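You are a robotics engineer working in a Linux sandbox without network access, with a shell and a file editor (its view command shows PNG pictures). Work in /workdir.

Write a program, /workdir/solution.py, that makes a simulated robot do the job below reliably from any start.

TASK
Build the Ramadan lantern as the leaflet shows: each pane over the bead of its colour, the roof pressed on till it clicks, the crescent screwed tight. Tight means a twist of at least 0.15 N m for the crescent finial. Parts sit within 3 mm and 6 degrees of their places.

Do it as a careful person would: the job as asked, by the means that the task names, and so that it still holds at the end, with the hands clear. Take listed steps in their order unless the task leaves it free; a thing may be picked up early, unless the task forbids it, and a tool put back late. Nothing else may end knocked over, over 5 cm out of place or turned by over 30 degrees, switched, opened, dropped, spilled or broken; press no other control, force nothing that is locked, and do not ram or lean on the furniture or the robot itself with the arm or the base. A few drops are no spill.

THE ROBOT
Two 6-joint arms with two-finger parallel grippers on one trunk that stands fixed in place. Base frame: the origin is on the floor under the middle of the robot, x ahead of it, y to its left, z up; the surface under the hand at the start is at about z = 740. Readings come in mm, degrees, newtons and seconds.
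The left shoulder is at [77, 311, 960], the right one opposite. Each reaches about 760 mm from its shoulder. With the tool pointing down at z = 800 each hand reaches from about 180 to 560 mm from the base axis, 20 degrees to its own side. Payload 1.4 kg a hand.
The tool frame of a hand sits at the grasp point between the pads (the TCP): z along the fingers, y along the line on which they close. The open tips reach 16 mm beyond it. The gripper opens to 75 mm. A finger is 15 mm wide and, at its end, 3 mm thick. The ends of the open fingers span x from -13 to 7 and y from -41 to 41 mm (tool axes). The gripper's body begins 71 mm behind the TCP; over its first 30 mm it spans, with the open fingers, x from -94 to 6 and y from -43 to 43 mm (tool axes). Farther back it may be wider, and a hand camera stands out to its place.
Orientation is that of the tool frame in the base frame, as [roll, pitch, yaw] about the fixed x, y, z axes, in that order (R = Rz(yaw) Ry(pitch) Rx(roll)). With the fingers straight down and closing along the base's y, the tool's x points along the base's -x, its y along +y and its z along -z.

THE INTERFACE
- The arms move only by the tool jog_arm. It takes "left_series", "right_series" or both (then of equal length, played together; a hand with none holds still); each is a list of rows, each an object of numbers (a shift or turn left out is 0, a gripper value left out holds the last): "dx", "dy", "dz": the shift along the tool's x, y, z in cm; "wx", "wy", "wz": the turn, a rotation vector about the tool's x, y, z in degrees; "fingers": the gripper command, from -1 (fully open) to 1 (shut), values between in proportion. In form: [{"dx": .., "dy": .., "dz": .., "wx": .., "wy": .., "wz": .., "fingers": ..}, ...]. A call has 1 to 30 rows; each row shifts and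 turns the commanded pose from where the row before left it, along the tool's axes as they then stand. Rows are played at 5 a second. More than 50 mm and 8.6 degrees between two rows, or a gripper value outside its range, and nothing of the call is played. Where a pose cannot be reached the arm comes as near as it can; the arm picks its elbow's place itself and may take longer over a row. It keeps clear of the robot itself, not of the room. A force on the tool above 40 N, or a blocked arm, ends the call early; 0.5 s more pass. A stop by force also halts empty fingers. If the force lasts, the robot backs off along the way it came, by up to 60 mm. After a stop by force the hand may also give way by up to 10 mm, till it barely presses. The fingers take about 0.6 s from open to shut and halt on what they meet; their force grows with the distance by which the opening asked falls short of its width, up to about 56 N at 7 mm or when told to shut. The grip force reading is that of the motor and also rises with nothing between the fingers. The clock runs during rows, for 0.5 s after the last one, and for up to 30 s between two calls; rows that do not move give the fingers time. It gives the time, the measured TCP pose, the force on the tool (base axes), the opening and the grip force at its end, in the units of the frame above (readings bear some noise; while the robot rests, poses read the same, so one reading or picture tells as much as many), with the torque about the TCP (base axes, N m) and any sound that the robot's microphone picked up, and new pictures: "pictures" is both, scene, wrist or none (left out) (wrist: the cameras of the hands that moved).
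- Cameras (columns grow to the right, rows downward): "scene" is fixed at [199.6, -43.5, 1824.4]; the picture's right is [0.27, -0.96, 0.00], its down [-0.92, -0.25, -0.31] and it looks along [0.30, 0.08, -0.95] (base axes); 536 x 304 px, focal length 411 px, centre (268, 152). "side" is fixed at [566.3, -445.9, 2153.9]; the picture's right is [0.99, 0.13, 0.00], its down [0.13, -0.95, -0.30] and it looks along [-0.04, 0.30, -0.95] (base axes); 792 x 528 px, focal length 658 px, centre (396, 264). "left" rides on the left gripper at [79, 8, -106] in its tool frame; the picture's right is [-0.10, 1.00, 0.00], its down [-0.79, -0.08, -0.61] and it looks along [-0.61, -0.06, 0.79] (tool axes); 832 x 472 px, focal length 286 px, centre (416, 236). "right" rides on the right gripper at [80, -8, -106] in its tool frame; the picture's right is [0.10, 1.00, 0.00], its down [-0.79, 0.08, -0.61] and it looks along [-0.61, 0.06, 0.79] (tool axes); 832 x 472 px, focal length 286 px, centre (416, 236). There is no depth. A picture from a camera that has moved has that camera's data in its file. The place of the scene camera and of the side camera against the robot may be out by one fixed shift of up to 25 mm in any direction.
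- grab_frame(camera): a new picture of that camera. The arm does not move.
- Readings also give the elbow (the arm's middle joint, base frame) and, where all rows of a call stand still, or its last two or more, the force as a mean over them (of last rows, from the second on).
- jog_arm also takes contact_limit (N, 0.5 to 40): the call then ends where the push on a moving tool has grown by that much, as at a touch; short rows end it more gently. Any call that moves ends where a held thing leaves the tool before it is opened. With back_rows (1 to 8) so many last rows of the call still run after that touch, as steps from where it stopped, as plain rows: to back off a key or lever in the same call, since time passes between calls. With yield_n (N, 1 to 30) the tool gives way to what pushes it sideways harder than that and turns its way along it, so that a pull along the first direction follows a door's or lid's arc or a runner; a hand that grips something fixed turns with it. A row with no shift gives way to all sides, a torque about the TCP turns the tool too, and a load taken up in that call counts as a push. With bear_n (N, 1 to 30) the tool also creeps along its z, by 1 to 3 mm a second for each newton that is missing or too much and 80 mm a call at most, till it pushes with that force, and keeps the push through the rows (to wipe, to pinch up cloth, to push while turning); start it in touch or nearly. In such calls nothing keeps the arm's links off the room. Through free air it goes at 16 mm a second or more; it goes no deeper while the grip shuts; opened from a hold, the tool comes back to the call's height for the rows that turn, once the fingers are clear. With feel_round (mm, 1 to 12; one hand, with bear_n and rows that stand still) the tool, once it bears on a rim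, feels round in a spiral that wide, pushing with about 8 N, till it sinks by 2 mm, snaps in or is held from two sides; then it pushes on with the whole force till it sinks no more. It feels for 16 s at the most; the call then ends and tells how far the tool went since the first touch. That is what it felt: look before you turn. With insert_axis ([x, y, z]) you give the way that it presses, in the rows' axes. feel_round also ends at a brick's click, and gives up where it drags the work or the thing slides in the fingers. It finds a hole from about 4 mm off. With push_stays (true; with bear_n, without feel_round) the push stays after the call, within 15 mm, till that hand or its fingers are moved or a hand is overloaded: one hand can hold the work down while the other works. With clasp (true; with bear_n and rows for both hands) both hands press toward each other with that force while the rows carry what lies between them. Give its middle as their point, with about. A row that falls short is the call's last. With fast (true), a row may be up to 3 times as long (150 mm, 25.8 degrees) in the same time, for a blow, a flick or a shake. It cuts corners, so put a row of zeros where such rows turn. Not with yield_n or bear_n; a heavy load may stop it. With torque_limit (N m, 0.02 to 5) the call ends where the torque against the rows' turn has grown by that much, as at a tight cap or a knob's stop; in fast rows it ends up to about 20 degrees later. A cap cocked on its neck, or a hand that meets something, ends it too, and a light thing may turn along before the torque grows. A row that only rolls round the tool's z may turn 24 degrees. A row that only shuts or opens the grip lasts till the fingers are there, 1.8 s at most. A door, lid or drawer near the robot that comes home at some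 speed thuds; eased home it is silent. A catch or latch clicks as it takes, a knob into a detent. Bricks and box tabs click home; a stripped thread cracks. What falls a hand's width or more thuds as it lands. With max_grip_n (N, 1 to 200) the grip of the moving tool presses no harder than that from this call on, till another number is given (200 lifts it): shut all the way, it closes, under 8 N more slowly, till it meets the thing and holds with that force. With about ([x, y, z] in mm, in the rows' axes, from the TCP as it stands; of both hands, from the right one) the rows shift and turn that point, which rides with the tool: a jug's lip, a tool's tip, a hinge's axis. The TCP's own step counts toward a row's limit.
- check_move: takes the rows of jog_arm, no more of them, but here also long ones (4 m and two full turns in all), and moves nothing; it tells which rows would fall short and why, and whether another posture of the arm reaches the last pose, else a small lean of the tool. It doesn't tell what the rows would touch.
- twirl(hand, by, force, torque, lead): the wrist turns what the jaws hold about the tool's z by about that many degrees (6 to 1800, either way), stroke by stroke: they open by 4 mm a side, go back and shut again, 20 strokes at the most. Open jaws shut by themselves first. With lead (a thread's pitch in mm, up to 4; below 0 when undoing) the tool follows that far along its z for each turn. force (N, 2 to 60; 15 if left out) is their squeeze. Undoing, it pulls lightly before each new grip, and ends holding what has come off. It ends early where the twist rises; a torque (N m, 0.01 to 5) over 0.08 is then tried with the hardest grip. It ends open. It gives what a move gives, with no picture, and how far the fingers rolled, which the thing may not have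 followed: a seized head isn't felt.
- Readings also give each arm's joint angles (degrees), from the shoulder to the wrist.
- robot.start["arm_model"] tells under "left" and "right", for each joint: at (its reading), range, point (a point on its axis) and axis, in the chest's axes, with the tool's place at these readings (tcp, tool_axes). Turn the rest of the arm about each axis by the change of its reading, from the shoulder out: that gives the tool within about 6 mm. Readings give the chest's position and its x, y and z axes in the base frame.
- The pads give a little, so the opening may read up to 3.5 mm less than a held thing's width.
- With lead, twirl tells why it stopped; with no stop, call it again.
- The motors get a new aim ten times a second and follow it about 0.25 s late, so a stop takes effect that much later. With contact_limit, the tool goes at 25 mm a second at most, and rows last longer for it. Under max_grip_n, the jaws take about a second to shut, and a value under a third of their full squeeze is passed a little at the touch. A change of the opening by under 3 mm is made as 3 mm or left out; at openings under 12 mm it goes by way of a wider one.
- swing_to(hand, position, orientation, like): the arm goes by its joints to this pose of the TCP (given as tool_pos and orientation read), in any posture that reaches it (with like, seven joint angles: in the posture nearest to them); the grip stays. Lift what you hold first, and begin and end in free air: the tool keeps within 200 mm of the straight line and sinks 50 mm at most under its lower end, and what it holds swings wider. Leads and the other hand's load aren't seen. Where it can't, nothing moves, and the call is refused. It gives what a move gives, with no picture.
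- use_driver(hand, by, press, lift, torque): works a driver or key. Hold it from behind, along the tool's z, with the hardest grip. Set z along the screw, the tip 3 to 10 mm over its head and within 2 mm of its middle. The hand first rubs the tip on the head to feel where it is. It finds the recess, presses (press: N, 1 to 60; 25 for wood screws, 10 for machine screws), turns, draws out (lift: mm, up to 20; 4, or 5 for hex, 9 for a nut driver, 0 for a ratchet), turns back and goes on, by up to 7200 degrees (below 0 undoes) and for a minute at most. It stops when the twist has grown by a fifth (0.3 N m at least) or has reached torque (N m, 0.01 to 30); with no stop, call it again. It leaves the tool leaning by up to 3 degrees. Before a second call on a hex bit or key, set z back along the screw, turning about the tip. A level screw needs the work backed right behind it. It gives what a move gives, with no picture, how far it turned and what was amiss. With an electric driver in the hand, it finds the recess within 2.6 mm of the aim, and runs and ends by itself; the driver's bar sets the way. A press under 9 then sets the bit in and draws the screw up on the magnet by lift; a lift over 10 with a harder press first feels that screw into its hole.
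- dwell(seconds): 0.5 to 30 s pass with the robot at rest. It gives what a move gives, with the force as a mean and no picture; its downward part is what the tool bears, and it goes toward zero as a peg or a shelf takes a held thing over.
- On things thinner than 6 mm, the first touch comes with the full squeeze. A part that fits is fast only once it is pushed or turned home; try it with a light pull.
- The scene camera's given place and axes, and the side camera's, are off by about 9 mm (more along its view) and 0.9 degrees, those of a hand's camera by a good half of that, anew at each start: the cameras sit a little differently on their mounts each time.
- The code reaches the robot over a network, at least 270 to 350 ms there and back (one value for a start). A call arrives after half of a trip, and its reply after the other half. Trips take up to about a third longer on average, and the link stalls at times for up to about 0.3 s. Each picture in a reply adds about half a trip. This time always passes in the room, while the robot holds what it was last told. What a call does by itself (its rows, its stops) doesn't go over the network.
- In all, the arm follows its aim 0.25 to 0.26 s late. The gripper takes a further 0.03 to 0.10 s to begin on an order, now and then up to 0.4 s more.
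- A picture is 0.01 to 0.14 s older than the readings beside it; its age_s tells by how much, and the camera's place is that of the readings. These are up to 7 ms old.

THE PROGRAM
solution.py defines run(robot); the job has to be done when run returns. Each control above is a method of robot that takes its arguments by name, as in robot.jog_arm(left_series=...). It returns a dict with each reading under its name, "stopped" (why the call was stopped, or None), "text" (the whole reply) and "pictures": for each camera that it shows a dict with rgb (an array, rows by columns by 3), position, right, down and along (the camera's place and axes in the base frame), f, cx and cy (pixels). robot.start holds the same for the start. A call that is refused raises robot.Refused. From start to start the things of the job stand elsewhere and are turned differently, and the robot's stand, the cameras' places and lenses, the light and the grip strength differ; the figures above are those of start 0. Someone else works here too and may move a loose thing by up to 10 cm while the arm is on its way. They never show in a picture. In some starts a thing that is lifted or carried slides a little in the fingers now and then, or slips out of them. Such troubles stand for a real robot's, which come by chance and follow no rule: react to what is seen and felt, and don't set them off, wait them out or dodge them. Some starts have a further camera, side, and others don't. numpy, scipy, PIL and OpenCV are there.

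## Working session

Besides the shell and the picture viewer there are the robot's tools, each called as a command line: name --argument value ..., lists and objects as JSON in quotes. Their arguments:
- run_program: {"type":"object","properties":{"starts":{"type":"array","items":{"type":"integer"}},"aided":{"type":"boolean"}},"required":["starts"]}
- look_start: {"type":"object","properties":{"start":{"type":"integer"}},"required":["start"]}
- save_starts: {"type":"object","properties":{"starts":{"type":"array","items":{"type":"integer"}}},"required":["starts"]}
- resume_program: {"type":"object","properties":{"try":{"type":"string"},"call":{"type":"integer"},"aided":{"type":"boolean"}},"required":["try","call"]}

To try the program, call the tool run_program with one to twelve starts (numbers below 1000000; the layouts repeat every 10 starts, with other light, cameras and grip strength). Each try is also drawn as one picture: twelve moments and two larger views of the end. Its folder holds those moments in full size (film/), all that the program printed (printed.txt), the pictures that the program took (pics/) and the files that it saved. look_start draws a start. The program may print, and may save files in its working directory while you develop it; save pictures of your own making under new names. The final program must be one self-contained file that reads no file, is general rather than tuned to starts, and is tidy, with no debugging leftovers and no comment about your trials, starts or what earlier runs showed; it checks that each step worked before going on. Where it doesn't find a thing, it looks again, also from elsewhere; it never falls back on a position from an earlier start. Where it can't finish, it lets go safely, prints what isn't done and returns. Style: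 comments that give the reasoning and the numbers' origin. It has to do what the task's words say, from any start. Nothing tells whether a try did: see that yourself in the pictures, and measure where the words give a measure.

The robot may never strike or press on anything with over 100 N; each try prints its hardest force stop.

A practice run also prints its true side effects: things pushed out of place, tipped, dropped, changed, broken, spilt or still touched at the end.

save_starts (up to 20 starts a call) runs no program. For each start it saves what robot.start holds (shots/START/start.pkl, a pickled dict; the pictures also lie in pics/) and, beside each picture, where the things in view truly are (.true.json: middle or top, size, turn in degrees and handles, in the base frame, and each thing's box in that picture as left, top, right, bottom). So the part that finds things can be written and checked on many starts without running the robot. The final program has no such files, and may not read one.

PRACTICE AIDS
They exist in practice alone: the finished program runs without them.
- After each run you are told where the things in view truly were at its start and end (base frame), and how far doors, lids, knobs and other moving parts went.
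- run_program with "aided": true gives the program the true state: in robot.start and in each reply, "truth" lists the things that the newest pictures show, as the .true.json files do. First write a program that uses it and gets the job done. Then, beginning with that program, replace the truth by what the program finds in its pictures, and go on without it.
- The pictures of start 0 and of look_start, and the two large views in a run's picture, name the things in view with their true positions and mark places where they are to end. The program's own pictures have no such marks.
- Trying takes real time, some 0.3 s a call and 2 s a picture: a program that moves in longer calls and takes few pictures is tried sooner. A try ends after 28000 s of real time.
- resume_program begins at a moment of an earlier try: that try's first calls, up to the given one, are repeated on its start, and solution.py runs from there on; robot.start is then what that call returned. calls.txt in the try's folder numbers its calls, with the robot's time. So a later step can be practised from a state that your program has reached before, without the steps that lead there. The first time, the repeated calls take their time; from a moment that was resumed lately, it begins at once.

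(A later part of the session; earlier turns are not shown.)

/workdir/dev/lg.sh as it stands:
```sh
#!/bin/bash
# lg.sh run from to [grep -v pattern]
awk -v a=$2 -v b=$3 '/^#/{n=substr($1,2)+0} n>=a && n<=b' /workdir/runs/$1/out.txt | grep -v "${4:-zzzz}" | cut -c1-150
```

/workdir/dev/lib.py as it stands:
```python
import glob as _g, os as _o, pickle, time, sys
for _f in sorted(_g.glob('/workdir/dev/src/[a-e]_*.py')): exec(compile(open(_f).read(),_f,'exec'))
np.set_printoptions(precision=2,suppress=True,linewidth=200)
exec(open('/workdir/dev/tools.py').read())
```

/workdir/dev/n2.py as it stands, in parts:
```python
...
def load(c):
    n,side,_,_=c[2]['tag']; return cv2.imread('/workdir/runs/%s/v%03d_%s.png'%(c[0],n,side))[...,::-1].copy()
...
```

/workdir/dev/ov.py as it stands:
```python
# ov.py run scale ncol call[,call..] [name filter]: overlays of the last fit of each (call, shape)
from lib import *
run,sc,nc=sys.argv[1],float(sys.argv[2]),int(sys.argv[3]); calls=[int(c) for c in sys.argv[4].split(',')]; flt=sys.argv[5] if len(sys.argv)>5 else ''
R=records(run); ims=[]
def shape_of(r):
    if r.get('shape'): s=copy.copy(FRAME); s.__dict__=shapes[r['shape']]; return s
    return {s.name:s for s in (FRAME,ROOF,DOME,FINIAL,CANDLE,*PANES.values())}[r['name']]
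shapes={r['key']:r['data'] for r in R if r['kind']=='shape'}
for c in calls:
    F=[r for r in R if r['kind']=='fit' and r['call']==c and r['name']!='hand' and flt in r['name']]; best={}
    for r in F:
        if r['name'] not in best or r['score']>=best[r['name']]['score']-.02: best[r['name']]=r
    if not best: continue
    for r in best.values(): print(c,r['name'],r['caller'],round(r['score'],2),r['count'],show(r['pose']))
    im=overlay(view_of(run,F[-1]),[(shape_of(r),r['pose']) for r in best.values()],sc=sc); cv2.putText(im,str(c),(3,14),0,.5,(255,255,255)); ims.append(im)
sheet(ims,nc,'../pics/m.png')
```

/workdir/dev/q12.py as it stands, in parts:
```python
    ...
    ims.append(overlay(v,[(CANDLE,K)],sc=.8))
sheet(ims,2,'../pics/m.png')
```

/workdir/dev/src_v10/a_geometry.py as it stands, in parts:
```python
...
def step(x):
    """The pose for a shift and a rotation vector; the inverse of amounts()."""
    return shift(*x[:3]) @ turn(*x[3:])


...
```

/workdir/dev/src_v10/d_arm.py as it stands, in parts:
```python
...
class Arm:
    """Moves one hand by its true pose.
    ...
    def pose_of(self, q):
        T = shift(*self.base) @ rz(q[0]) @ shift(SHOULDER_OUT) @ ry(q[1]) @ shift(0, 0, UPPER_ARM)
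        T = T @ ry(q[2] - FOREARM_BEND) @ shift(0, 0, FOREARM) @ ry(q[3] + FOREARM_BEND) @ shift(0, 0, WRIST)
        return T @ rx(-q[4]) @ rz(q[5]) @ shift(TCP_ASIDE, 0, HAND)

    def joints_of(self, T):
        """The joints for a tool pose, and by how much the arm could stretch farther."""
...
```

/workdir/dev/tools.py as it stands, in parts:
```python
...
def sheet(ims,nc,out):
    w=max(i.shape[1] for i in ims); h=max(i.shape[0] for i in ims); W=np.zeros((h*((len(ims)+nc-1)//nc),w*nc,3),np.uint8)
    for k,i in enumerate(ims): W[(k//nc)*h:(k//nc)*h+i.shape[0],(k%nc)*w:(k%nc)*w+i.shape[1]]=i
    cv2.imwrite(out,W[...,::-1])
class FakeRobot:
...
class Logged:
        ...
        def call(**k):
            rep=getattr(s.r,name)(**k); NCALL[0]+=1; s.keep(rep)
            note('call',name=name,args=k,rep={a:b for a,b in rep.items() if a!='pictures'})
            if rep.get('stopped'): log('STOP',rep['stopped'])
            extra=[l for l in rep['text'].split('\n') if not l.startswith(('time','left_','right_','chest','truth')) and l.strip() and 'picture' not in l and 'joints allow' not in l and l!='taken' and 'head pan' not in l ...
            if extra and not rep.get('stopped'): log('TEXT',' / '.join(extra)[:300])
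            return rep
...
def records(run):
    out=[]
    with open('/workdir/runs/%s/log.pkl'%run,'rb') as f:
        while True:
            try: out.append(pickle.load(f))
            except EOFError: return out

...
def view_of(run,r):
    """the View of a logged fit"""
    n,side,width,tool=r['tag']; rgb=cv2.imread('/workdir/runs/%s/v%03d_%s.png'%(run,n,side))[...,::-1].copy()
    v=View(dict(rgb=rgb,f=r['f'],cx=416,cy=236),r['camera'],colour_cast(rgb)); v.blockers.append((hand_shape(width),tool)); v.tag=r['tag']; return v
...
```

```bash
cd /workdir/dev; grep -v "^#" ../runs/041_start316/out.txt; grep -n "=====\|STOP\|EVENT\|TEXT" ../runs/041_start316/out.txt | cut -c1-220
```

```text
green pane: stopped in row 9 (left hand): the held thing left the tool; the commanded pose is now the measured one; trying again
green pane: something is in the way of the fingers; trying again
green pane: the fingers missed it; trying again
green pane: the fingers missed it; trying again
green pane: it is no longer where it was; trying again
green pane: it is no longer where it was; trying again
green pane: it is no longer where it was; trying again
green pane: it is no longer where it was; trying again
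green pane: it is no longer where it was; trying again
green pane: it is no longer where it was; trying again
green pane: it is no longer where it was; trying again
green pane: it is no longer where it was; trying again
green pane: it could not be put in its place; coming back to it after the other panes
blue pane: it is no longer where it was; trying again
blue pane: it lies out of reach; coming back to it after the other panes
green pane: it is no longer where it was; trying again
green pane: it is no longer where it was; trying again
green pane: it is no longer where it was; trying again
green pane: it is no longer where it was; trying again
green pane: it is no longer where it was; trying again
green pane: stopped in row 2 (left hand): the force on the tool passed its limit at 40 N (the readings are from after the stop); the commanded pose is now the measured one; trying again
green pane: the fingers missed it; trying again
green pane: the fingers missed it; trying again
green pane: it is no longer where it was; trying again
green pane: it is no longer where it was; trying again
green pane: it is no longer where it was; trying again
green pane: it is no longer where it was; trying again
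Stopped, as it could not be put in its place. Not done: green pane, blue pane, blue pane, roof, dome, finial, screwing.
32:#35 ===== candle
61:#65 ===== red pane
87:#102 ===== red pane
113:#129 ===== green pane
139:#165 ===== green pane
150:#180 STOP stopped in row 9 (left hand): the held thing left the tool; the commanded pose is now the measured one
264:#329 ===== blue pane
328:#390 ===== green pane
394:#442 STOP stopped in row 2 (left hand): the force on the tool passed its limit at 40 N (the readings are from after the stop); the commanded pose is now the measured one
```

```bash
cd /workdir/dev; ./lg.sh 041_start314 345 480 "held\|follow" | head -70
```

```text
#345 spot finial 0.89 108 [398.7 -444.9 753.8 | yaw -108.2 tilt 105.7]
#345 plan 50.45 105.0 [0.22 5.27 9.41] [ 1.78  1.55 -1.12  0.07  1.51 -0.04]
#346 spot finial 0.83 109 [399.3 -443.8 753.5 | yaw -107.7 tilt 105.2]
#346 plan 50.55 105.0 [0.09 5.3  9.42] [ 0.42  2.01 -0.26 -0.4   0.6  -0.28]
#365 short 9.95 True
#366 grip 24.0 [9.33 0.83 6.95]
#367 turn 0.89 0
#368 aside 66.62 [333.5 -253.4 752.2 | yaw -150.0 tilt 90.0]
#374 spot finial 0.0 0 
#375 spot finial 0.0 0 
#376 spot finial 0.0 0 
#378 spot finial 0.0 0 
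#379 spot finial 0.0 0 
#380 spot finial 0.0 0 
#382 spot finial 0.26 106 [693.1 -382.5 757.2 | yaw -10.1 tilt 17.7]
#383 spot finial 0.0 0 
#385 lantern 0.84 597 [323.0 17.4 740.8 | yaw -21.3 tilt 0.3]
#385 errors [-0.   -0.48  0.49 -0.03  2.5   2.87 -0.1   0.01  0.23] [323.0 17.6 740.5 | yaw -21.3 tilt 0.2]
#386 spot finial 0.87 96 [185.3 -240.6 759.6 | yaw 139.5 tilt 97.5]
#387 spot finial 0.94 104 [185.7 -239.1 759.5 | yaw 137.2 tilt 96.2]
#387 neighbours []
#389 lantern 0.88 533 [312.4 13.1 740.5 | yaw -21.4 tilt 0.1]
#389 errors [-0.   -0.22  0.99  1.08 -0.09  3.26 -0.15 -0.67 -0.12] [312.4 13.1 740.4 | yaw -21.4 tilt 0.1]
#390 spot finial 0.61 105 [199.6 -212.3 759.6 | yaw -25.5 tilt 90.2]
#391 spot finial 0.63 112 [171.4 -241.3 748.9 | yaw 139.3 tilt 98.5]
#392 spot finial 0.0 0 
#393 spot finial 0.0 0 
#394 spot finial 0.0 0 
#395 spot finial 0.21 106 [368.6 -294.0 769.7 | yaw 44.2 tilt 119.2]
#396 spot finial 0.0 0 
#397 spot finial 0.0 110 [712.8 -338.5 771.2 | yaw -82.9 tilt 94.7]
#398 spot finial 0.0 0 
#400 lantern 0.86 597 [323.6 18.0 740.8 | yaw -21.2 tilt 0.1]
#400 errors [-0.   -0.57  0.61 -0.11  2.51  2.86 -0.11  0.08  0.18] [323.5 18.2 740.5 | yaw -21.2 tilt 0.1]
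#401 spot finial 0.9 105 [186.5 -241.9 755.3 | yaw 139.4 tilt 95.1]
#402 spot finial 0.94 106 [186.8 -238.3 759.1 | yaw 136.7 tilt 94.9]
Stopped, as it lies out of reach. Not done: finial, screwing.
```

```bash
cd /workdir/dev; ./lg.sh 041_start316 165 330 "held\|follow" | cut -c1-140
```

```text
#165 lantern 0.93 364 [306.3 27.5 739.9 | yaw -17.2 tilt 0.5]
#165 inspect 1.0 35 (1.0, array([ 0.  , -0.31, -1.72,  0.62, -0.03, -0.66]))
#165 took 112.68 3.24 322.2
#165 STATE 4
#165 ===== green pane
#166 spot green pane 1.0 100 [535.1 223.5 745.3 | yaw 86.3 tilt 0.9]
#167 spot green pane 1.0 100 [533.1 219.7 748.1 | yaw 85.5 tilt 0.3]
#167 plan 61.21 165.0 [ 0.  0. 96.] [-4.13 -3.76  0.99 -1.22 -1.93 -4.64]
#169 spot green pane 0.99 100 [533.6 220.3 749.5 | yaw 85.3 tilt 0.8]
#169 plan 61.16 165.0 [ 0.  0. 96.] [ 0.87  0.77 -0.23  0.01 -0.81  0.13]
#170 spot green pane 0.99 100 [533.6 221.4 749.9 | yaw 86.0 tilt 0.9]
#170 plan 61.14 165.0 [ 0.  0. 96.] [ 0.59 -0.18 -0.16  0.01 -0.41 -0.52]
#177 short -0.16 False
#178 grip 51.4 [-0.37 -0.32 -0.07]
#179 turn 12.67 0
#185 spot green pane 0.85 128 [518.3 253.2 728.1 | yaw 178.5 tilt 85.6]
#187 spot green pane 0.9 128 [498.1 248.2 749.4 | yaw 176.2 tilt 88.5]
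#187 neighbours [('blue pane', '[458.3 229.1 749.2 | yaw 86.3 tilt 0.4]'), ('blue pane', '[536.4 300.6 749.2 | yaw 85.3 tilt 0.7]'), ('green
#187 plan -64.85 95.0 [ 0.   12.82 97.12] [-46.02  44.46  10.76 -10.36  16.63 -85.52]
#188 spot green pane 0.83 94 [492.5 248.5 747.9 | yaw 173.6 tilt 88.1]
#188 plan -68.52 100.0 [ 0.  12.5 98.2] [1.29 4.99 0.42 5.14 4.66 3.07]
#189 spot green pane 0.91 98 [504.4 350.3 750.6 | yaw -5.9 tilt 89.8]
#189 plan -64.78 95.0 [ 0.   15.15 97.33] [-0.89 -1.97 -0.09 -1.1  -3.15 -0.44]
#211 short 15.36 True
green pane: something is in the way of the fingers; trying again
#214 spot green pane 0.78 128 [496.4 159.5 738.9 | yaw 178.7 tilt 80.7]
#215 spot green pane 0.85 128 [497.2 158.6 738.4 | yaw 177.9 tilt 82.5]
#215 neighbours []
#215 plan 46.3 125.0 [ 0.    4.74 87.32] [-34.2   35.     7.81  31.01  -9.45  74.58]
#217 spot green pane 0.93 128 [493.2 156.7 739.2 | yaw 178.0 tilt 81.7]
#217 plan 52.09 130.0 [ 0.    1.33 97.11] [ 7.22 -3.81 -3.4  -4.35 -4.49  2.14]
#219 spot green pane 0.68 128 [493.9 157.2 739.2 | yaw 178.2 tilt 81.5]
#219 plan 52.8 130.0 [ 0.    1.1  96.92] [ 0.7   0.48 -0.43 -0.22  0.84  0.09]
#241 short 20.86 True
#243 grip 6.2 [ 9.99 -7.8  14.83]
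green pane: the fingers missed it; trying again
#247 spot green pane 0.56 128 [497.8 174.9 761.4 | yaw -101.1 tilt 56.6]
#248 spot green pane 0.56 128 [491.6 177.0 771.0 | yaw -99.7 tilt 52.4]
#249 spot green pane 0.5 128 [497.4 152.4 745.1 | yaw -153.6 tilt 54.3]
#250 spot green pane 0.56 128 [507.0 162.5 744.1 | yaw -123.7 tilt 36.2]
#251 spot green pane 0.47 128 [502.2 179.3 742.5 | yaw -135.7 tilt 36.2]
#252 spot green pane 0.7 100 [499.9 160.7 747.8 | yaw -132.9 tilt 35.9]
#252 neighbours []
#252 plan 58.47 160.0 [ 0.  0. 96.] [ -0.6  -10.49   0.17  -2.79  -4.54  29.8 ]
#253 spot green pane 0.57 100 [498.7 171.7 741.1 | yaw -133.4 tilt 32.0]
#253 plan 58.07 160.0 [ 0.  0. 96.] [ 2.32 10.03  1.13 -0.01  3.35  0.18]
#254 spot green pane 0.58 100 [498.4 173.9 743.0 | yaw -133.1 tilt 32.8]
#254 plan 58.35 160.0 [ 0.  0. 96.] [ 1.85  0.46 -0.28  0.56 -0.83  0.16]
#263 short 0.55 False
#264 grip 0.0 [-0.85  0.61  0.81]
green pane: the fingers missed it; trying again
#268 spot green pane 0.52 128 [508.2 168.3 744.6 | yaw -100.2 tilt 60.1]
#269 spot green pane 0.57 128 [508.4 165.6 747.5 | yaw -113.9 tilt 38.4]
#270 spot green pane 0.61 128 [504.7 177.1 749.4 | yaw -103.4 tilt 61.1]
#271 spot green pane 0.53 128 [493.7 164.1 744.5 | yaw -121.8 tilt 35.8]
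#272 spot green pane 0.48 128 [497.0 179.7 737.5 | yaw -125.2 tilt 33.1]
#273 spot green pane 0.74 100 [510.9 159.9 735.6 | yaw -123.8 tilt 35.7]
#273 neighbours []
#273 plan 58.47 160.0 [ 0.  0. 96.] [-13.62  -5.96   3.16   0.84  -3.12  19.25]
#274 spot green pane 0.58 128 [517.8 169.9 747.4 | yaw -100.7 tilt 62.5]
#274 plan 53.84 150.0 [ 0.  0. 96.] [ 23.29  -7.49  -6.97   3.58 -17.55 -26.76]
#275 spot green pane 0.55 128 [504.8 175.7 755.9 | yaw -98.4 tilt 57.2]
#275 plan 57.29 160.0 [ 0.  0. 96.] [  8.99 -11.29  -3.18  -9.34  -5.25   4.56]
#276 spot green pane 0.38 128 [503.1 175.6 761.9 | yaw -98.3 tilt 61.9]
green pane: it is no longer where it was; trying again
#279 spot green pane 0.87 96 [485.9 172.0 745.2 | yaw -96.3 tilt 36.1]
#280 spot green pane 0.69 128 [520.6 166.5 744.3 | yaw -99.6 tilt 51.8]
#280 neighbours []
#280 plan 58.47 160.0 [ 0.  0. 96.] [-10.9    8.06   2.51   2.64 -19.    -9.89]
#281 spot green pane 0.0 64 [523.8 163.1 741.5 | yaw -86.5 tilt 51.8]
green pane: it is no longer where it was; trying again
#284 spot green pane 0.56 128 [496.0 160.4 740.9 | yaw -118.7 tilt 33.9]
#285 spot green pane 0.51 100 [497.0 156.5 734.7 | yaw -124.6 tilt 31.3]
#286 spot green pane 0.6 128 [504.9 176.5 748.9 | yaw -103.7 tilt 60.8]
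#287 spot green pane 0.64 128 [507.9 163.8 744.9 | yaw -119.1 tilt 38.1]
#287 neighbours []
#287 plan 56.8 170.0 [ 0.  0. 96.] [-14.26  -1.13   3.21   3.8  -15.51  13.38]
#289 spot green pane 0.55 100 [500.8 185.6 746.6 | yaw -116.8 tilt 40.4]
#289 plan 57.58 160.0 [ 0.  0. 96.] [15.23  7.44 -7.94 -3.69  7.82 -0.41]
#290 spot green pane 0.47 128 [511.5 186.5 742.9 | yaw -115.9 tilt 44.0]
green pane: it is no longer where it was; trying again
#293 spot green pane 0.85 96 [484.3 161.5 745.6 | yaw -99.8 tilt 35.7]
#294 spot green pane 0.66 128 [520.6 165.9 743.3 | yaw -99.2 tilt 51.8]
#294 neighbours []
#294 plan 54.47 160.0 [ 0.  0. 84.] [-20.38  12.65   4.72   2.3  -19.01 -10.61]
#295 spot green pane 0.5 128 [524.8 167.4 740.2 | yaw -93.9 tilt 51.5]
green pane: it is no longer where it was; trying again
#298 spot green pane 0.65 128 [501.1 162.0 746.8 | yaw -127.9 tilt 38.7]
#299 spot green pane 0.72 128 [505.4 168.3 748.6 | yaw -100.4 tilt 44.0]
#299 neighbours []
#299 plan 58.47 160.0 [ 0.  0. 96.] [  9.14   7.04  -2.09   4.43 -11.09  -8.4 ]
#300 spot green pane 0.63 64 [515.1 169.1 749.1 | yaw -91.9 tilt 46.0]
#300 plan 57.41 160.0 [ 0.  0. 96.] [ -6.8  -16.7    5.12  -8.39  -3.36  -4.53]
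#301 spot green pane 0.34 128 [518.8 183.5 744.0 | yaw -97.5 tilt 46.3]
green pane: it is no longer where it was; trying again
#304 spot green pane 0.53 128 [497.1 160.0 741.3 | yaw -117.5 tilt 34.7]
#305 spot green pane 0.56 100 [483.5 179.9 733.7 | yaw -99.3 tilt 27.6]
#307 spot green pane 0.56 128 [515.6 177.6 751.7 | yaw -101.8 tilt 67.1]
#308 spot green pane 0.62 128 [503.2 162.9 746.7 | yaw -124.7 tilt 37.8]
#308 neighbours []
#308 plan 55.84 175.0 [ 0.  0. 96.] [ -3.8   -3.09   0.88   2.58 -20.1   20.16]
#310 spot green pane 0.38 128 [516.7 171.3 747.0 | yaw -102.4 tilt 68.5]
green pane: it is no longer where it was; trying again
#313 spot green pane 0.5 128 [507.3 167.5 744.6 | yaw -100.4 tilt 59.4]
#314 spot green pane 0.52 128 [505.1 167.6 749.6 | yaw -99.8 tilt 55.7]
#315 spot green pane 0.61 128 [486.5 164.2 743.1 | yaw -109.6 tilt 35.9]
#316 spot green pane 0.67 128 [519.9 167.4 745.1 | yaw -99.3 tilt 51.7]
#316 neighbours []
#316 plan 53.39 130.0 [ 0.  0. 96.] [-7.9   5.81  1.8   5.09 11.03 -8.56]
#317 spot green pane 0.66 128 [524.5 167.4 737.7 | yaw -100.0 tilt 52.4]
#317 plan 53.66 135.0 [ 0.  0. 96.] [-3.38 -0.08  0.08  2.3  -5.64  0.86]
#318 spot green pane 0.58 126 [510.4 168.1 740.8 | yaw -106.0 tilt 49.3]
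#318 plan 56.33 160.0 [ 0.  0. 96.] [  7.62   6.84  -1.91   4.94 -20.15   5.03]
#319 spot green pane 0.48 128 [513.9 175.1 740.8 | yaw -114.0 tilt 50.3]
green pane: it is no longer where it was; trying again
#322 spot green pane 0.5 128 [507.2 167.9 745.4 | yaw -100.2 tilt 59.4]
#323 spot green pane 0.6 128 [508.0 165.3 746.2 | yaw -115.6 tilt 37.4]
#323 neighbours []
#323 plan 55.97 145.0 [ 0.  0. 96.] [-8.08 10.41  1.89  0.86 10.59  8.42]
#325 spot green pane 0.72 100 [507.0 166.1 745.8 | yaw -122.9 tilt 36.0]
#325 plan 52.92 160.0 [ 0.  0. 84.] [ -9.16   6.45   0.38   1.78 -13.66   7.51]
#326 spot green pane 0.59 128 [522.4 169.5 742.3 | yaw -101.3 tilt 63.8]
#326 plan 53.84 150.0 [ 0.  0. 96.] [ 19.38 -13.5   -5.29   2.52 -19.69 -24.54]
#327 spot green pane 0.29 128 [524.3 171.3 743.8 | yaw -95.5 tilt 60.7]
green pane: it is no longer where it was; trying again
green pane: it could not be put in its place; coming back to it after the other panes
#329 STATE 5
#329 ===== blue pane
#330 spot blue pane 0.38 100 [474.4 183.8 742.0 | yaw 92.8 tilt 2.8]
```

View /workdir/runs/041_start316/film.png

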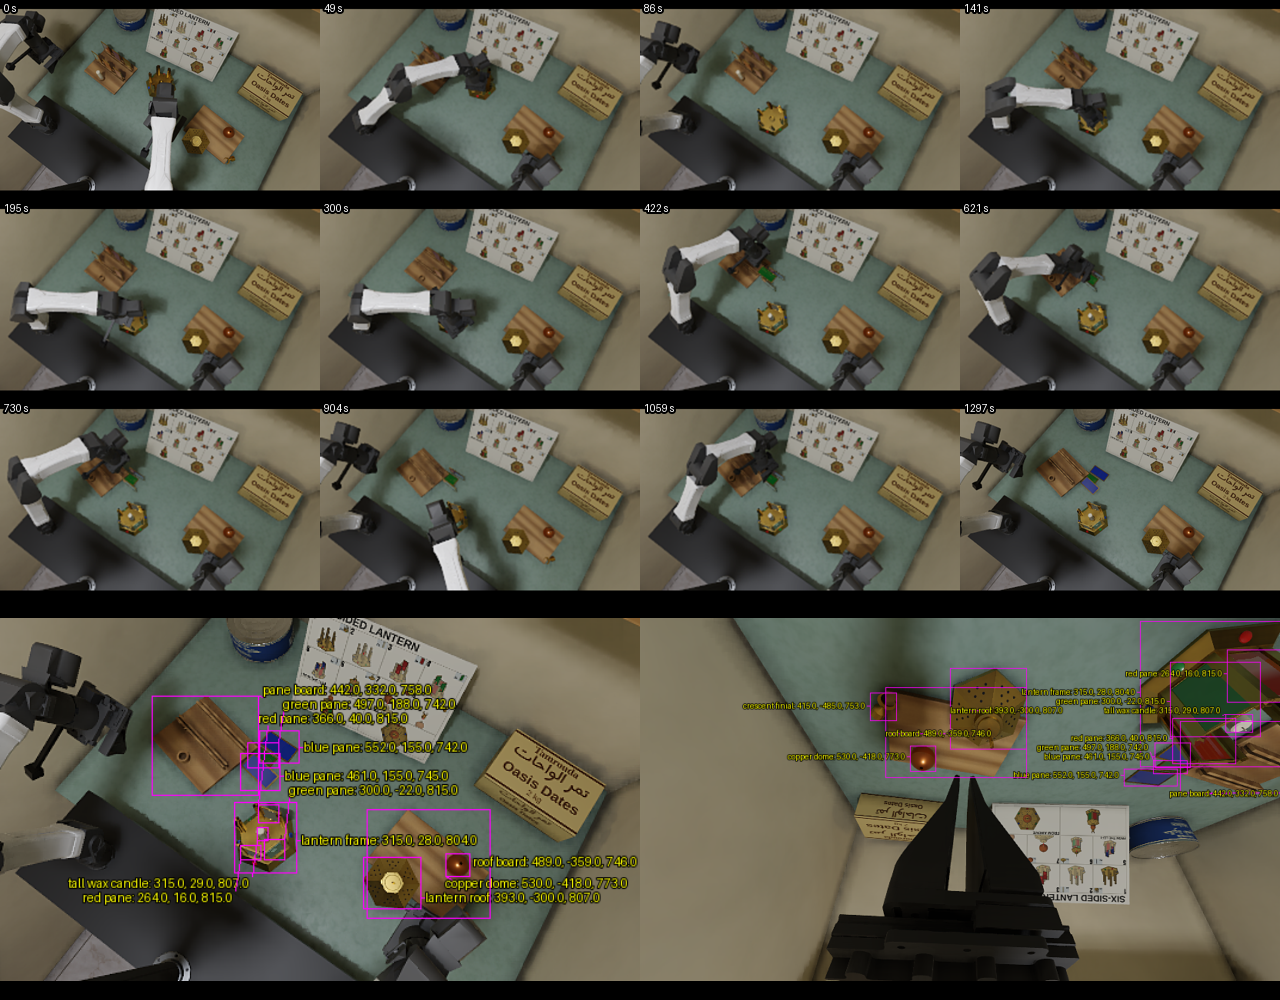

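```bash
cd /workdir/dev; python ov.py 041_start316 0.75 2 187,189,215,219,247,252 "green"; ls ../runs/041_start316/pics | wc -l
```

```text
187 green pane <genexpr> 0.9 128 [498.1 248.2 749.4 | yaw 176.2 tilt 88.5]
189 green pane <genexpr> 0.9 98 [493.8 248.9 751.0 | yaw 174.0 tilt 90.3]
215 green pane <genexpr> 0.85 128 [497.6 158.5 738.0 | yaw 177.9 tilt 82.7]
219 green pane <genexpr> 0.85 128 [493.9 157.2 739.2 | yaw 178.2 tilt 81.5]
247 green pane <genexpr> 0.56 128 [497.8 174.9 761.4 | yaw -101.1 tilt 56.6]
252 green pane <genexpr> 0.7 100 [499.9 160.7 747.8 | yaw -132.9 tilt 35.9]
500
```

View /workdir/pics/m.png

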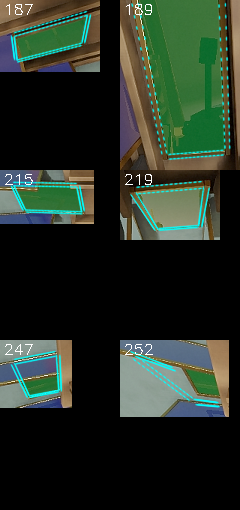

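```bash
cd /workdir/dev; grep -n "def overlay" -A22 tools.py; grep -n "def view_of" -A10 tools.py; cat > pv.py <<'EOF'
# pv.py run scale ncol calls: whole wrist pictures
from lib import *
run,sc,nc=sys.argv[1],float(sys.argv[2]),int(sys.argv[3]); R=records(run); ims=[]
for c in map(int,sys.argv[4].split(',')):
    F=[r for r in R if r['kind']=='fit' and r['call']==c]
    if not F: continue
    im=cv2.resize(np.clip(view_of(run,F[-1]).rgb*1.3,0,255).astype(np.uint8),None,fx=sc,fy=sc,interpolation=cv2.INTER_AREA); cv2.putText(im,str(c),(3,14),0,.5,(255,255,255)); ims.append(im)
sheet(ims,nc,'../pics/m.png')
EOF
python pv.py 041_start316 0.8 2 187,189,215,219,247,252
```

```text
2:def overlay(view,things,box=None,sc=3,solid=True):
3-    E=[view.edges(s,T,solid=solid)[1:3] for s,T in things]; U=np.concatenate([e[0] for e in E])
4-    if box is None: box=(*np.maximum(U.min(0)-15,0).astype(int),*(U.max(0)+15).astype(int)) if len(U) else (0,0,832,472)
5-    img=cv2.resize((255*(view.rgb[box[1]:box[3],box[0]:box[2]]/255.)**.7).astype(np.uint8),None,fx=sc,fy=sc,interpolation=cv2.INTER_CUBIC)
6-    for (u,n),col in zip(E,[(0,255,255),(255,0,255),(255,255,255),(0,255,0)]*9):
7-        for a,b in zip(u,n):
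8-            q=(a-box[:2]+.5)*sc-.5; t=np.array([b[1],-b[0]])*1.5
9-            cv2.line(img,tuple(((q-t)*16).astype(int)),tuple(((q+t)*16).astype(int)),col,1,cv2.LINE_AA,4)
10-    return img
11-def sheet(ims,nc,out):
12-    w=max(i.shape[1] for i in ims); h=max(i.shape[0] for i in ims); W=np.zeros((h*((len(ims)+nc-1)//nc),w*nc,3),np.uint8)
13-    for k,i in enumerate(ims): W[(k//nc)*h:(k//nc)*h+i.shape[0],(k%nc)*w:(k%nc)*w+i.shape[1]]=i
14-    cv2.imwrite(out,W[...,::-1])
15-class FakeRobot:
16-    def __init__(s,rep): s.start=rep
17-def arm_of(rep,side=None):
18-    if isinstance(rep,str): rep=pickle.load(open(rep,'rb'))
19-    return Arm(FakeRobot(rep),side or list(rep['pictures'])[0])
20-def truth(rep,name): return [t for t in rep.get('truth',[]) if name in t['name']]
21-def tpose(t): return shift(*t['centre'])@rz(t['yaw'])@rx(t['tilt'])@shift(0,0,-t['size'][2]/2)
22-def show(T): return '[%.1f %.1f %.1f | yaw %.1f tilt %.1f]'%(*T[:3,3],heading(T[:,0]),angle(T[:3,2],UP))
23-# ---- run-time logging
24-KNOWN=set(); NCALL=[0]
84:def view_of(run,r):
85-    """the View of a logged fit"""
86-    n,side,width,tool=r['tag']; rgb=cv2.imread('/workdir/runs/%s/v%03d_%s.png'%(run,n,side))[...,::-1].copy()
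87-    v=View(dict(rgb=rgb,f=r['f'],cx=416,cy=236),r['camera'],colour_cast(rgb)); v.blockers.append((hand_shape(width),tool)); v.tag=r['tag']; return v
88-def watch_paths():
89-    j0=Job.__init__; f0=Arm.follow
90-    def init(job,robot): j0(job,robot); job.left.job=job.right.job=job
91-    def follow(arm,path,*a,**k):
92-        job=arm.__dict__.get('job')
93-        if job is not None and job.frame is not None and len(path)>30 and 'torque_limit' not in k and len(path)<40:
94-            g=[job.gap(arm.true_pose(q),arm.points()) for q in [arm.q,*path]]
```

View /workdir/pics/m.png

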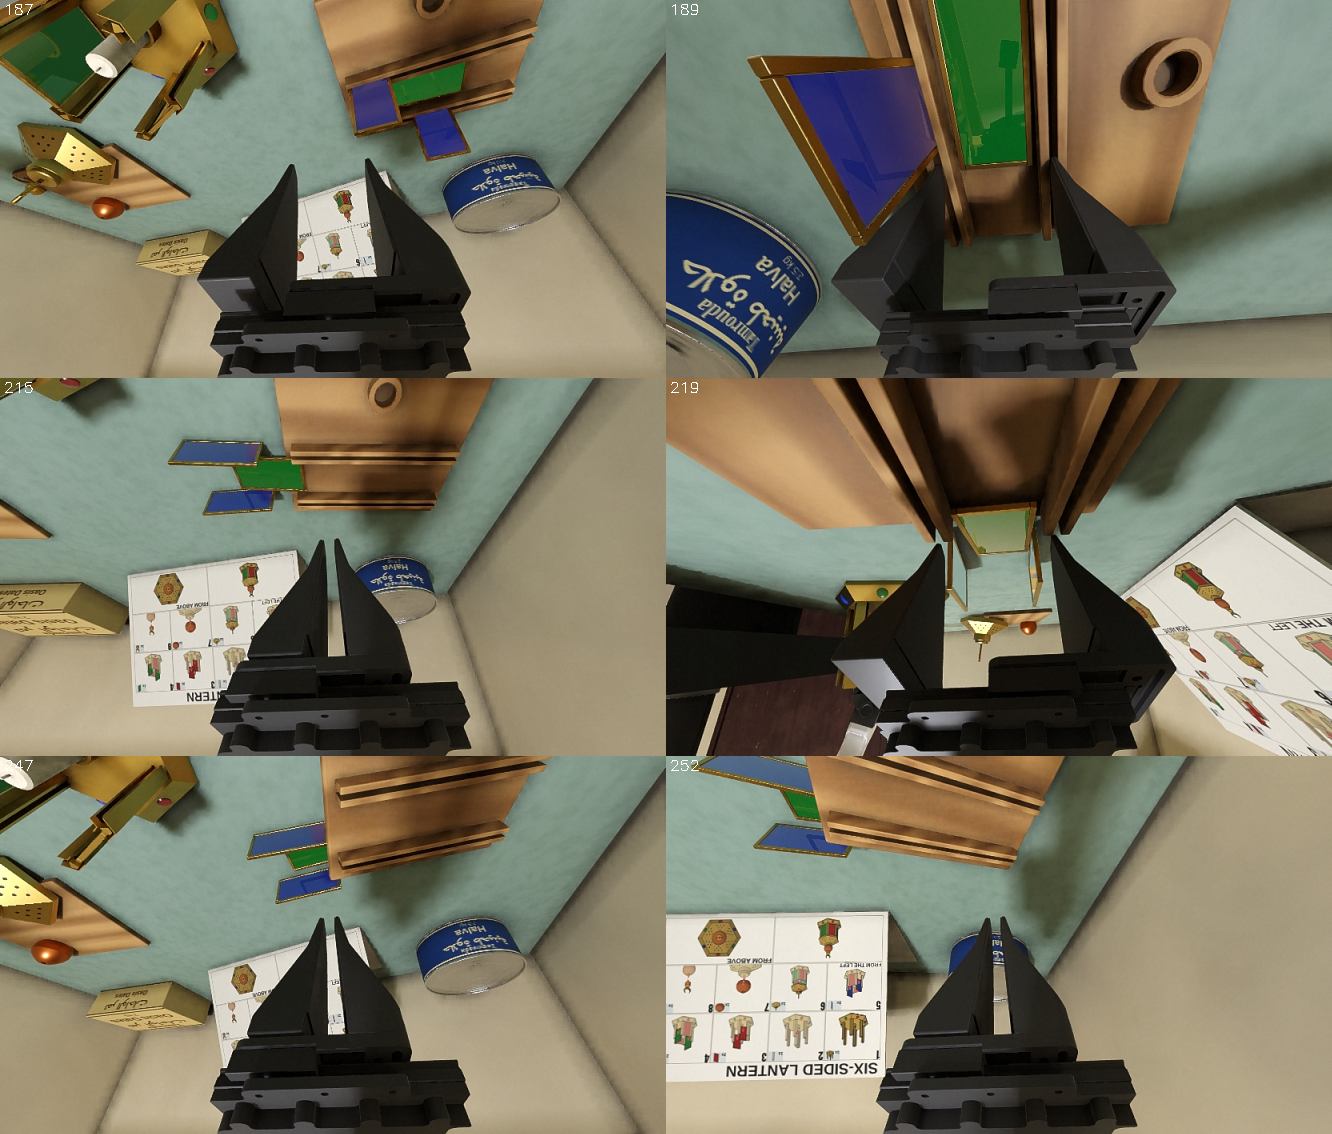

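```bash
cd /workdir/dev; sed -n 24,84p tools.py; sed -n '188,214p' ../runs/041_start316/calls.txt | cut -c1-170
```

```text
KNOWN=set(); NCALL=[0]
def log(*a):
    print('#%d'%NCALL[0],*[round(x,2) if isinstance(x,float) else x for x in a],flush=True)
def note(kind,**k):
    with open('log.pkl','ab') as f: pickle.dump(dict(kind=kind,call=NCALL[0],**k),f)
class Logged:
    def __init__(s,robot): s.r=robot; s.start=robot.start; s.Refused=robot.Refused; s.truth={}; s.keep(robot.start)
    def keep(s,rep):
        if rep.get('truth'): s.truth=rep['truth']
    def __getattr__(s,name):
        def call(**k):
            rep=getattr(s.r,name)(**k); NCALL[0]+=1; s.keep(rep)
            note('call',name=name,args=k,rep={a:b for a,b in rep.items() if a!='pictures'})
            if rep.get('stopped'): log('STOP',rep['stopped'])
            extra=[l for l in rep['text'].split('\n') if not l.startswith(('time','left_','right_','chest','truth')) and l.strip() and 'picture' not in l and 'joints allow' not in l and l!='taken' and 'head pan' not in l and 'stops so far' not in l]
            if extra and not rep.get('stopped'): log('TEXT',' / '.join(extra)[:300])
            return rep
        return call
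def instrument():
    fit0=View.fit; play0=Arm.play; view0=Arm.view
    def view(s):
        v=view0(s); v.tag=(NCALL[0],s.side,s.width,s.tool); cv2.imwrite('v%03d_%s.png'%v.tag[:2],v.rgb[...,::-1],[16,1]); return v
    def fit(s,shape,guess,*a,**k):
        f=fit0(s,shape,guess,*a,**k)
        key=(shape.name,len(shape.marks),len(shape.solids),float(shape.limbs.sum()))
        if key not in KNOWN: KNOWN.add(key); note('shape',key=key,data=shape.__dict__)
        if f.pose is not None: note('fit',shape=key,name=shape.name,tag=getattr(s,'tag',None),camera=s.camera,f=s.f,guess=guess,pose=f.pose,score=f.score,count=f.count,info=f.info,caller=sys._getframe(1).f_code.co_name)
        return f
    def play(s,commands,*a,**k):
        r=play0(s,commands,*a,**k); note('play',side=s.side,command=s.command,q=s.q,lag=s.lag,errors=s.errors); return r
    View.fit=fit; Arm.play=play; Arm.view=view
def save_state(job,name,**more):
    st=dict(call=NCALL[0],job={k:v for k,v in job.__dict__.items() if k not in('left','right','lantern','robot','arm','spilt','neighbours')},side=job.arm.side,lantern=job.lantern.__dict__,more=more,
            arms={a.side:{k:v for k,v in a.__dict__.items() if k not in('robot','reply','part','job')} for a in (job.left,job.right)})
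    pickle.dump(st,open('state_%s.pkl'%name,'wb')); log('STATE',name)
def load_state(job,path):
    st=pickle.load(open(path,'rb')); job.__dict__.update(st['job']); job.lantern=copy.copy(FRAME); job.lantern.__dict__=st['lantern']; NCALL[0]=st['call']; job.arm=getattr(job,st['side'])
    for a in (job.left,job.right): a.__dict__.update(st['arms'][a.side])
    return st['more']
def records(run):
    out=[]
    with open('/workdir/runs/%s/log.pkl'%run,'rb') as f:
        while True:
            try: out.append(pickle.load(f))
            except EOFError: return out

def tfit(job,arm,R,name,shape,pick=None,T=None):
    """look at a thing known from the truth and fit it"""
    if T is None:
        ts=[t for t in R.start['truth']+list(R.truth) if name in t['name'] and 'board' not in t['name']]
        t=pick(ts) if pick else ts[-1]; T=tpose(t)
    c=apply(T,shape.middle)
    P=[outlook(c,d,heading(c-arm.base),e) for d in (250,300,350) for e in (55,45)]
    job.travel(arm,[p for p in P if arm.room(p)>10 and p[2,3]>920][0],job.safe,width=10,pictures='wrist')
    v=arm.view(); C=v.search(shape,[shift(0,0,T[2,3])@shift(*-T[:3,3])@T],T[:2,3],0,keep=1)
    f=v.fit(shape,C[0],5); log(name,f.score,f.count,show(f.pose),show(T)); return f.pose
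def first(run,name): 
    import json
    return tpose([t for t in json.load(open('/workdir/shots/%d/pics/000_scene.true.json'%(run%10)))['things'] if name in t['name'] and 'board' not in t['name']][0])

def view_of(run,r):
188 377.1 s jog_arm
189 380.3 s jog_arm
190 383.4 s jog_arm
191 384.7 s jog_arm
192 385.9 s jog_arm
193 387.2 s jog_arm
194 388.4 s jog_arm
195 389.6 s jog_arm
196 390.9 s jog_arm
197 392.1 s jog_arm
198 393.6 s jog_arm
199 394.8 s jog_arm
200 396.1 s jog_arm
201 397.3 s jog_arm
202 398.6 s jog_arm
203 399.9 s jog_arm
204 400.9 s jog_arm
205 402.2 s jog_arm
206 403.5 s jog_arm
207 404.7 s jog_arm
208 405.8 s jog_arm
209 407.1 s jog_arm
210 408.3 s jog_arm
211 409.6 s jog_arm
212 411.2 s jog_arm
213 413.1 s jog_arm
214 417.4 s jog_arm
```

```bash
cd /workdir/dev; cat > cl.py <<'EOF'
# cl.py run from to: readings of the calls
from lib import *
run,a,b=sys.argv[1],int(sys.argv[2]),int(sys.argv[3])
for r in records(run):
    if r['kind']=='call' and a<=r['call']<=b:
        s='left' if 'left_series' in r['args'] or r['args'].get('hand')=='left' else 'right'; p=r['rep']
        if s+'_tool_pos' in p: print(r['call'],r['name'][:5],s[0],len(r['args'].get(s+'_series',[])),p[s+'_tool_pos'],'w',p[s+'_width'],'g',p[s+'_finger_force'],'F',p[s+'_ft_force'],p[s+'_joint angles'] if len(sys.argv)>4 else '')
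EOF
python cl.py 041_start316 198 214; python cl.py 041_start317 429 435 j;  python cl.py 041_start326 399 407 j; python cl.py 040_start2006 374 378 j; python - <<'EOF'
import pickle
s=pickle.load(open('/workdir/shots/200/start.pkl','rb'))
for j in s['arm_model']['right']['joints'] if 'joints' in s['arm_model']['right'] else s['arm_model']['right']: print(j)
EOF
```

```text
198 jog_a l 2 [515.9, 345.5, 784.6] w 68.6 g 5.1 F [-1.3, 0.4, 3.9] 
199 jog_a l 2 [515.9, 345.5, 784.2] w 68.6 g 5.4 F [-4.9, -1.3, 6.1] 
200 jog_a l 1 [516.1, 345.5, 784.2] w 68.4 g 16.2 F [-4.2, -0.7, 6.1] 
201 jog_a l 2 [518.0, 346.0, 784.2] w 68.2 g 16.1 F [-5.0, -0.2, 4.8] 
202 jog_a l 2 [518.2, 346.2, 784.1] w 68.2 g 15.6 F [-0.4, -0.7, 6.2] 
203 jog_a l 2 [518.3, 346.5, 784.0] w 68.2 g 15.5 F [1.6, 1.8, 7.7] 
204 jog_a l 1 [518.2, 346.5, 784.0] w 68.2 g 15.6 F [2.3, 0.7, 7.2] 
205 jog_a l 2 [518.1, 346.1, 784.0] w 68.2 g 15.9 F [-4.3, -1.0, 6.0] 
206 jog_a l 2 [518.2, 346.4, 783.8] w 68.2 g 15.7 F [-2.2, -0.9, 7.0] 
207 jog_a l 2 [518.0, 346.7, 784.0] w 68.2 g 15.8 F [-3.8, -0.8, 6.1] 
208 jog_a l 1 [518.0, 346.7, 784.0] w 68.2 g 15.0 F [-4.1, -1.3, 6.2] 
209 jog_a l 2 [520.7, 345.7, 784.2] w 68.2 g 15.7 F [-6.5, -1.2, 4.8] 
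210 jog_a l 2 [521.5, 345.4, 784.1] w 68.2 g 15.3 F [-6.2, -0.5, 5.9] 
211 jog_a l 2 [522.9, 346.2, 784.0] w 68.2 g 15.9 F [-3.3, -0.7, 5.2] 
212 jog_a l 4 [521.5, 346.7, 796.7] w 68.2 g 15.0 F [-0.9, 0.0, -6.6] 
213 jog_a l 5 [523.9, 349.0, 895.1] w 65.4 g 0.1 F [-0.1, -1.1, 0.1] 
214 jog_a l 17 [427.7, 297.6, 969.9] w 6.4 g 0.2 F [2.3, 0.5, 1.2] 
429 jog_a r 2 [300.7, -1.9, 971.6] w 24.3 g 37.3 F [-0.6, 0.8, 2.8] [24.5, 28.6, 0.0, 106.9, 52.6, 19.7, 82.7]
430 jog_a r 1 [300.1, -2.2, 970.3] w 46.2 g 0.0 F [-0.2, 0.7, 0.9] [24.6, 28.6, 0.0, 107.0, 52.6, 20.1, 82.7]
431 jog_a r 5 [319.9, -38.7, 989.1] w 46.2 g 0.0 F [-2.6, 0.1, -0.1] [17.8, 32.1, 0.0, 98.4, 74.4, 21.7, 64.9]
432 jog_a r 6 [319.6, -37.0, 1128.5] w 46.2 g 0.1 F [2.2, -1.1, -0.6] [18.0, 21.2, 0.0, 86.6, 82.6, 9.0, 51.5]
433 jog_a r 24 [304.0, -39.1, 1113.3] w 6.5 g 0.1 F [-0.6, -0.1, -0.9] [21.2, 21.3, 0.0, 72.6, 87.6, 28.9, 26.5]
434 swing r 0 [304.4, -39.5, 1113.0] w 6.5 g 0.1 F [0.1, 0.3, -0.4] [21.1, 21.3, 0.0, 72.6, 87.5, 28.9, 26.4]
435 jog_a r 14 [256.5, -360.9, 1028.9] w 6.5 g 0.0 F [1.4, -0.3, 1.2] [-17.9, -19.6, 0.0, 109.0, 73.8, 83.8, -20.4]
399 jog_a r 2 [415.8, -502.4, 761.5] w 30.4 g 0.1 F [-3.5, 0.4, 5.3] [-37.9, 36.1, 0.0, 114.5, 8.5, 58.3, -50.1]
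400 jog_a r 1 [417.3, -502.7, 761.3] w 24.4 g 34.4 F [-1.9, -0.1, 4.5] [-37.8, 36.3, 0.0, 114.2, 8.5, 58.3, -50.1]
401 jog_a r 6 [414.3, -501.5, 793.5] w 24.4 g 33.4 F [-0.2, 0.4, -3.0] [-37.9, 31.4, 0.0, 112.6, 15.9, 58.3, -50.0]
402 jog_a r 30 [345.7, -171.9, 1029.8] w 24.4 g 34.1 F [-1.2, -1.2, -1.6] [44.3, 17.1, 0.0, 82.8, 87.3, 118.7, -46.9]
403 swing r 0 [345.6, -171.4, 1029.3] w 24.4 g 34.4 F [-0.1, -0.8, -0.3] [44.3, 17.1, 0.0, 82.8, 87.1, 118.4, -46.9]
404 dwell r 0 [345.6, -171.4, 1029.3] w 24.4 g 33.8 F [-0.1, -0.9, 0.0] [44.3, 17.1, 0.0, 82.8, 87.1, 118.4, -46.9]
405 jog_a r 15 [334.8, -121.4, 1031.3] w 24.4 g 34.1 F [0.0, -1.5, -0.6] [56.1, 20.7, 0.0, 83.0, 87.3, 127.9, -48.5]
406 swing r 0 [334.7, -120.9, 1030.6] w 24.4 g 33.8 F [0.2, 0.5, 0.0] [56.0, 20.7, 0.0, 83.0, 87.1, 127.7, -48.4]
407 dwell r 0 [334.6, -121.0, 1030.5] w 24.4 g 33.6 F [0.6, -0.2, -0.1] [56.0, 20.7, 0.0, 83.0, 87.1, 127.7, -48.4]
374 jog_a r 1 [434.0, -504.3, 770.2] w 23.6 g 34.1 F [-2.2, 2.5, 4.1] [-30.1, 39.2, 0.0, 102.0, 19.3, 88.7, 8.7]
375 jog_a r 6 [432.7, -502.7, 802.0] w 23.3 g 31.8 F [0.1, 0.4, -3.7] [-30.0, 35.2, 0.0, 100.3, 25.5, 88.6, 8.8]
376 jog_a r 30 [337.8, -128.7, 1028.2] w 23.3 g 31.9 F [0.0, 0.8, 0.3] [55.4, 22.7, 0.0, 83.1, 87.4, 132.6, -35.8]
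377 jog_a r 13 [338.2, -128.6, 1028.5] w 23.3 g 31.8 F [-0.5, -0.2, -1.0] [55.4, 22.7, 0.0, 83.1, 87.3, 132.8, -35.8]
378 swing r 0 [337.8, -128.5, 1027.9] w 23.3 g 31.8 F [0.4, 0.1, -0.8] [55.4, 22.7, 0.0, 83.1, 87.1, 132.5, -35.6]
at
range
point
axis
slides
tcp
tool_axes
```

```bash
cd /workdir/dev; cat > r1.py <<'EOF'
from lib import *
s=pickle.load(open('/workdir/shots/200/start.pkl','rb')); print(s['arm_model']['right']['range'])
for run,c in (('041_start317',433),('041_start326',402),('040_start2006',376)):
    R=records(run); prev=[r for r in R if r['kind']=='play' and r['call']<c and r['side']=='right'][-1]; call=[r for r in R if r['kind']=='call' and r['call']==c][0]
    arm=Arm(FakeRobot(s),'right'); T=arm.pose_of(prev['command']); print(run,prev['call'],prev['errors'],prev['lag'][:,3]); print([l for l in call['rep']['text'].split('\n') if 'reach' in l])
    for i,row in enumerate(call['args']['right_series']):
        T=T@step(np.array([row[k] for k in ('dx','dy','dz','wx','wy','wz')])*[10,10,10,1,1,1]); q=arm.joints_of(T)[0]
        if q[3]>84: print(i+1,q,T[:3,3])
EOF
python r1.py
```

```text
[[-148.0, 173.0], [-88.0, 118.0], [0.0, 0.0], [2.0, 175.0], [-88.0, 88.0], [2.0, 178.0], [-118.0, 118.0]]
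041_start317 432 [ 0.   -0.87  0.68 -1.35 -0.22  3.04  1.27 -0.36  0.52] [-0.15  0.51]
['right hand out of reach, approached as far as the arm can: row 9 (row 9: joint 4 at its end (1 is at the shoulder); short by 3.0 mm and 7.0 degrees)']
1 [17.66 23.06 84.98 85.04 80.3  47.83] [ 323.79  -38.58 1123.18]
2 [18.34 23.8  81.78 87.36 77.23 42.35] [ 319.21  -36.66 1121.51]
3 [18.55 24.54 78.57 89.67 74.17 36.87] [ 316.89  -37.77 1119.56]
4 [18.79 23.74 77.54 89.68 72.55 35.29] [ 313.52  -38.43 1122.01]
5 [19.03 22.93 76.51 89.69 70.93 33.7 ] [ 310.36  -39.24 1124.4 ]
6 [19.52 22.63 74.46 89.69 67.7  30.56] [ 308.26  -40.03 1122.23]
7 [20.32 22.13 72.59 89.69 64.1  27.73] [ 305.12  -40.5  1119.66]
8 [21.19 21.6  70.77 89.69 60.42 24.98] [ 302.56  -41.35 1117.18]
9 [22.36 20.96 69.17 89.69 56.51 22.36] [ 299.25  -41.95 1114.31]
10 [23.69 20.3  67.7  89.69 52.51 19.8 ] [ 296.1   -42.7  1111.44]
11 [25.19 19.6  66.37 89.68 48.41 17.28] [ 293.14  -43.61 1108.68]
12 [26.8  17.95 67.61 87.5  44.62 15.12] [ 290.38  -43.95 1102.01]
13 [28.45 15.92 68.65 85.43 40.91 13.07] [ 287.76  -44.57 1099.26]
041_start326 401 [ 0.   -0.46  0.23  0.84 -4.36  0.6   0.21  0.49  0.2 ] [-0.06  0.6 ]
['right hand out of reach, approached as far as the arm can: row 23 (row 23: joint 4 at its end (1 is at the shoulder); short by 23.0 mm and 6.0 degrees)']
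20 [ 34.4   13.99  83.87  85.66 -22.75 -47.42] [ 354.45 -213.3  1029.85]
21 [ 39.68  15.78  83.    87.32 -26.28 -46.7 ] [ 349.68 -193.43 1031.77]
22 [ 44.54  17.55  82.27  88.39 -29.81 -46.33] [ 346.18 -173.99 1033.36]
23 [ 49.33  19.32  81.57  89.36 -33.34 -46.01] [ 341.78 -153.85 1035.24]
24 [ 53.67  20.94  81.08  89.6  -37.02 -46.66] [ 339.02 -133.79 1037.09]
25 [ 57.86  22.52  80.65  89.6  -40.74 -46.93] [ 335.06 -113.21 1038.98]
26 [ 61.45  24.33  80.05  89.6  -44.55 -47.74] [ 332.2   -93.69 1040.79]
27 [ 64.76  26.26  79.36  89.6  -48.39 -48.8 ] [ 328.96  -74.09 1042.59]
28 [ 67.56  28.19  78.7   89.6  -52.19 -50.43] [ 326.21  -55.75 1044.37]
29 [ 69.86  30.12  78.05  89.6  -55.94 -52.62] [ 324.13  -38.57 1046.03]
30 [ 72.12  31.95  77.54  88.66 -59.72 -55.03] [ 321.15  -19.34 1046.77]
040_start2006 375 [ 0.   -0.21  0.46  0.5  -4.39  0.17 -0.03  0.05  0.16] [-0.39  0.27]
[]
25 [ 37.67  17.51  84.03  84.34 -34.69 -25.95] [ 358.66 -209.57 1027.2 ]
26 [ 41.67  18.52  83.89  85.48 -36.51 -27.47] [ 353.92 -193.3  1028.22]
27 [ 45.4   19.74  83.55  86.54 -38.31 -29.24] [ 350.05 -177.45 1029.13]
28 [ 49.01  21.03  83.13  87.55 -40.11 -31.11] [ 346.04 -161.45 1030.05]
29 [ 52.61  22.31  82.72  88.53 -41.92 -33.01] [ 341.35 -145.1  1031.05]
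30 [ 55.87  23.46  82.41  88.82 -43.88 -35.51] [ 338.23 -128.77 1032.04]
```

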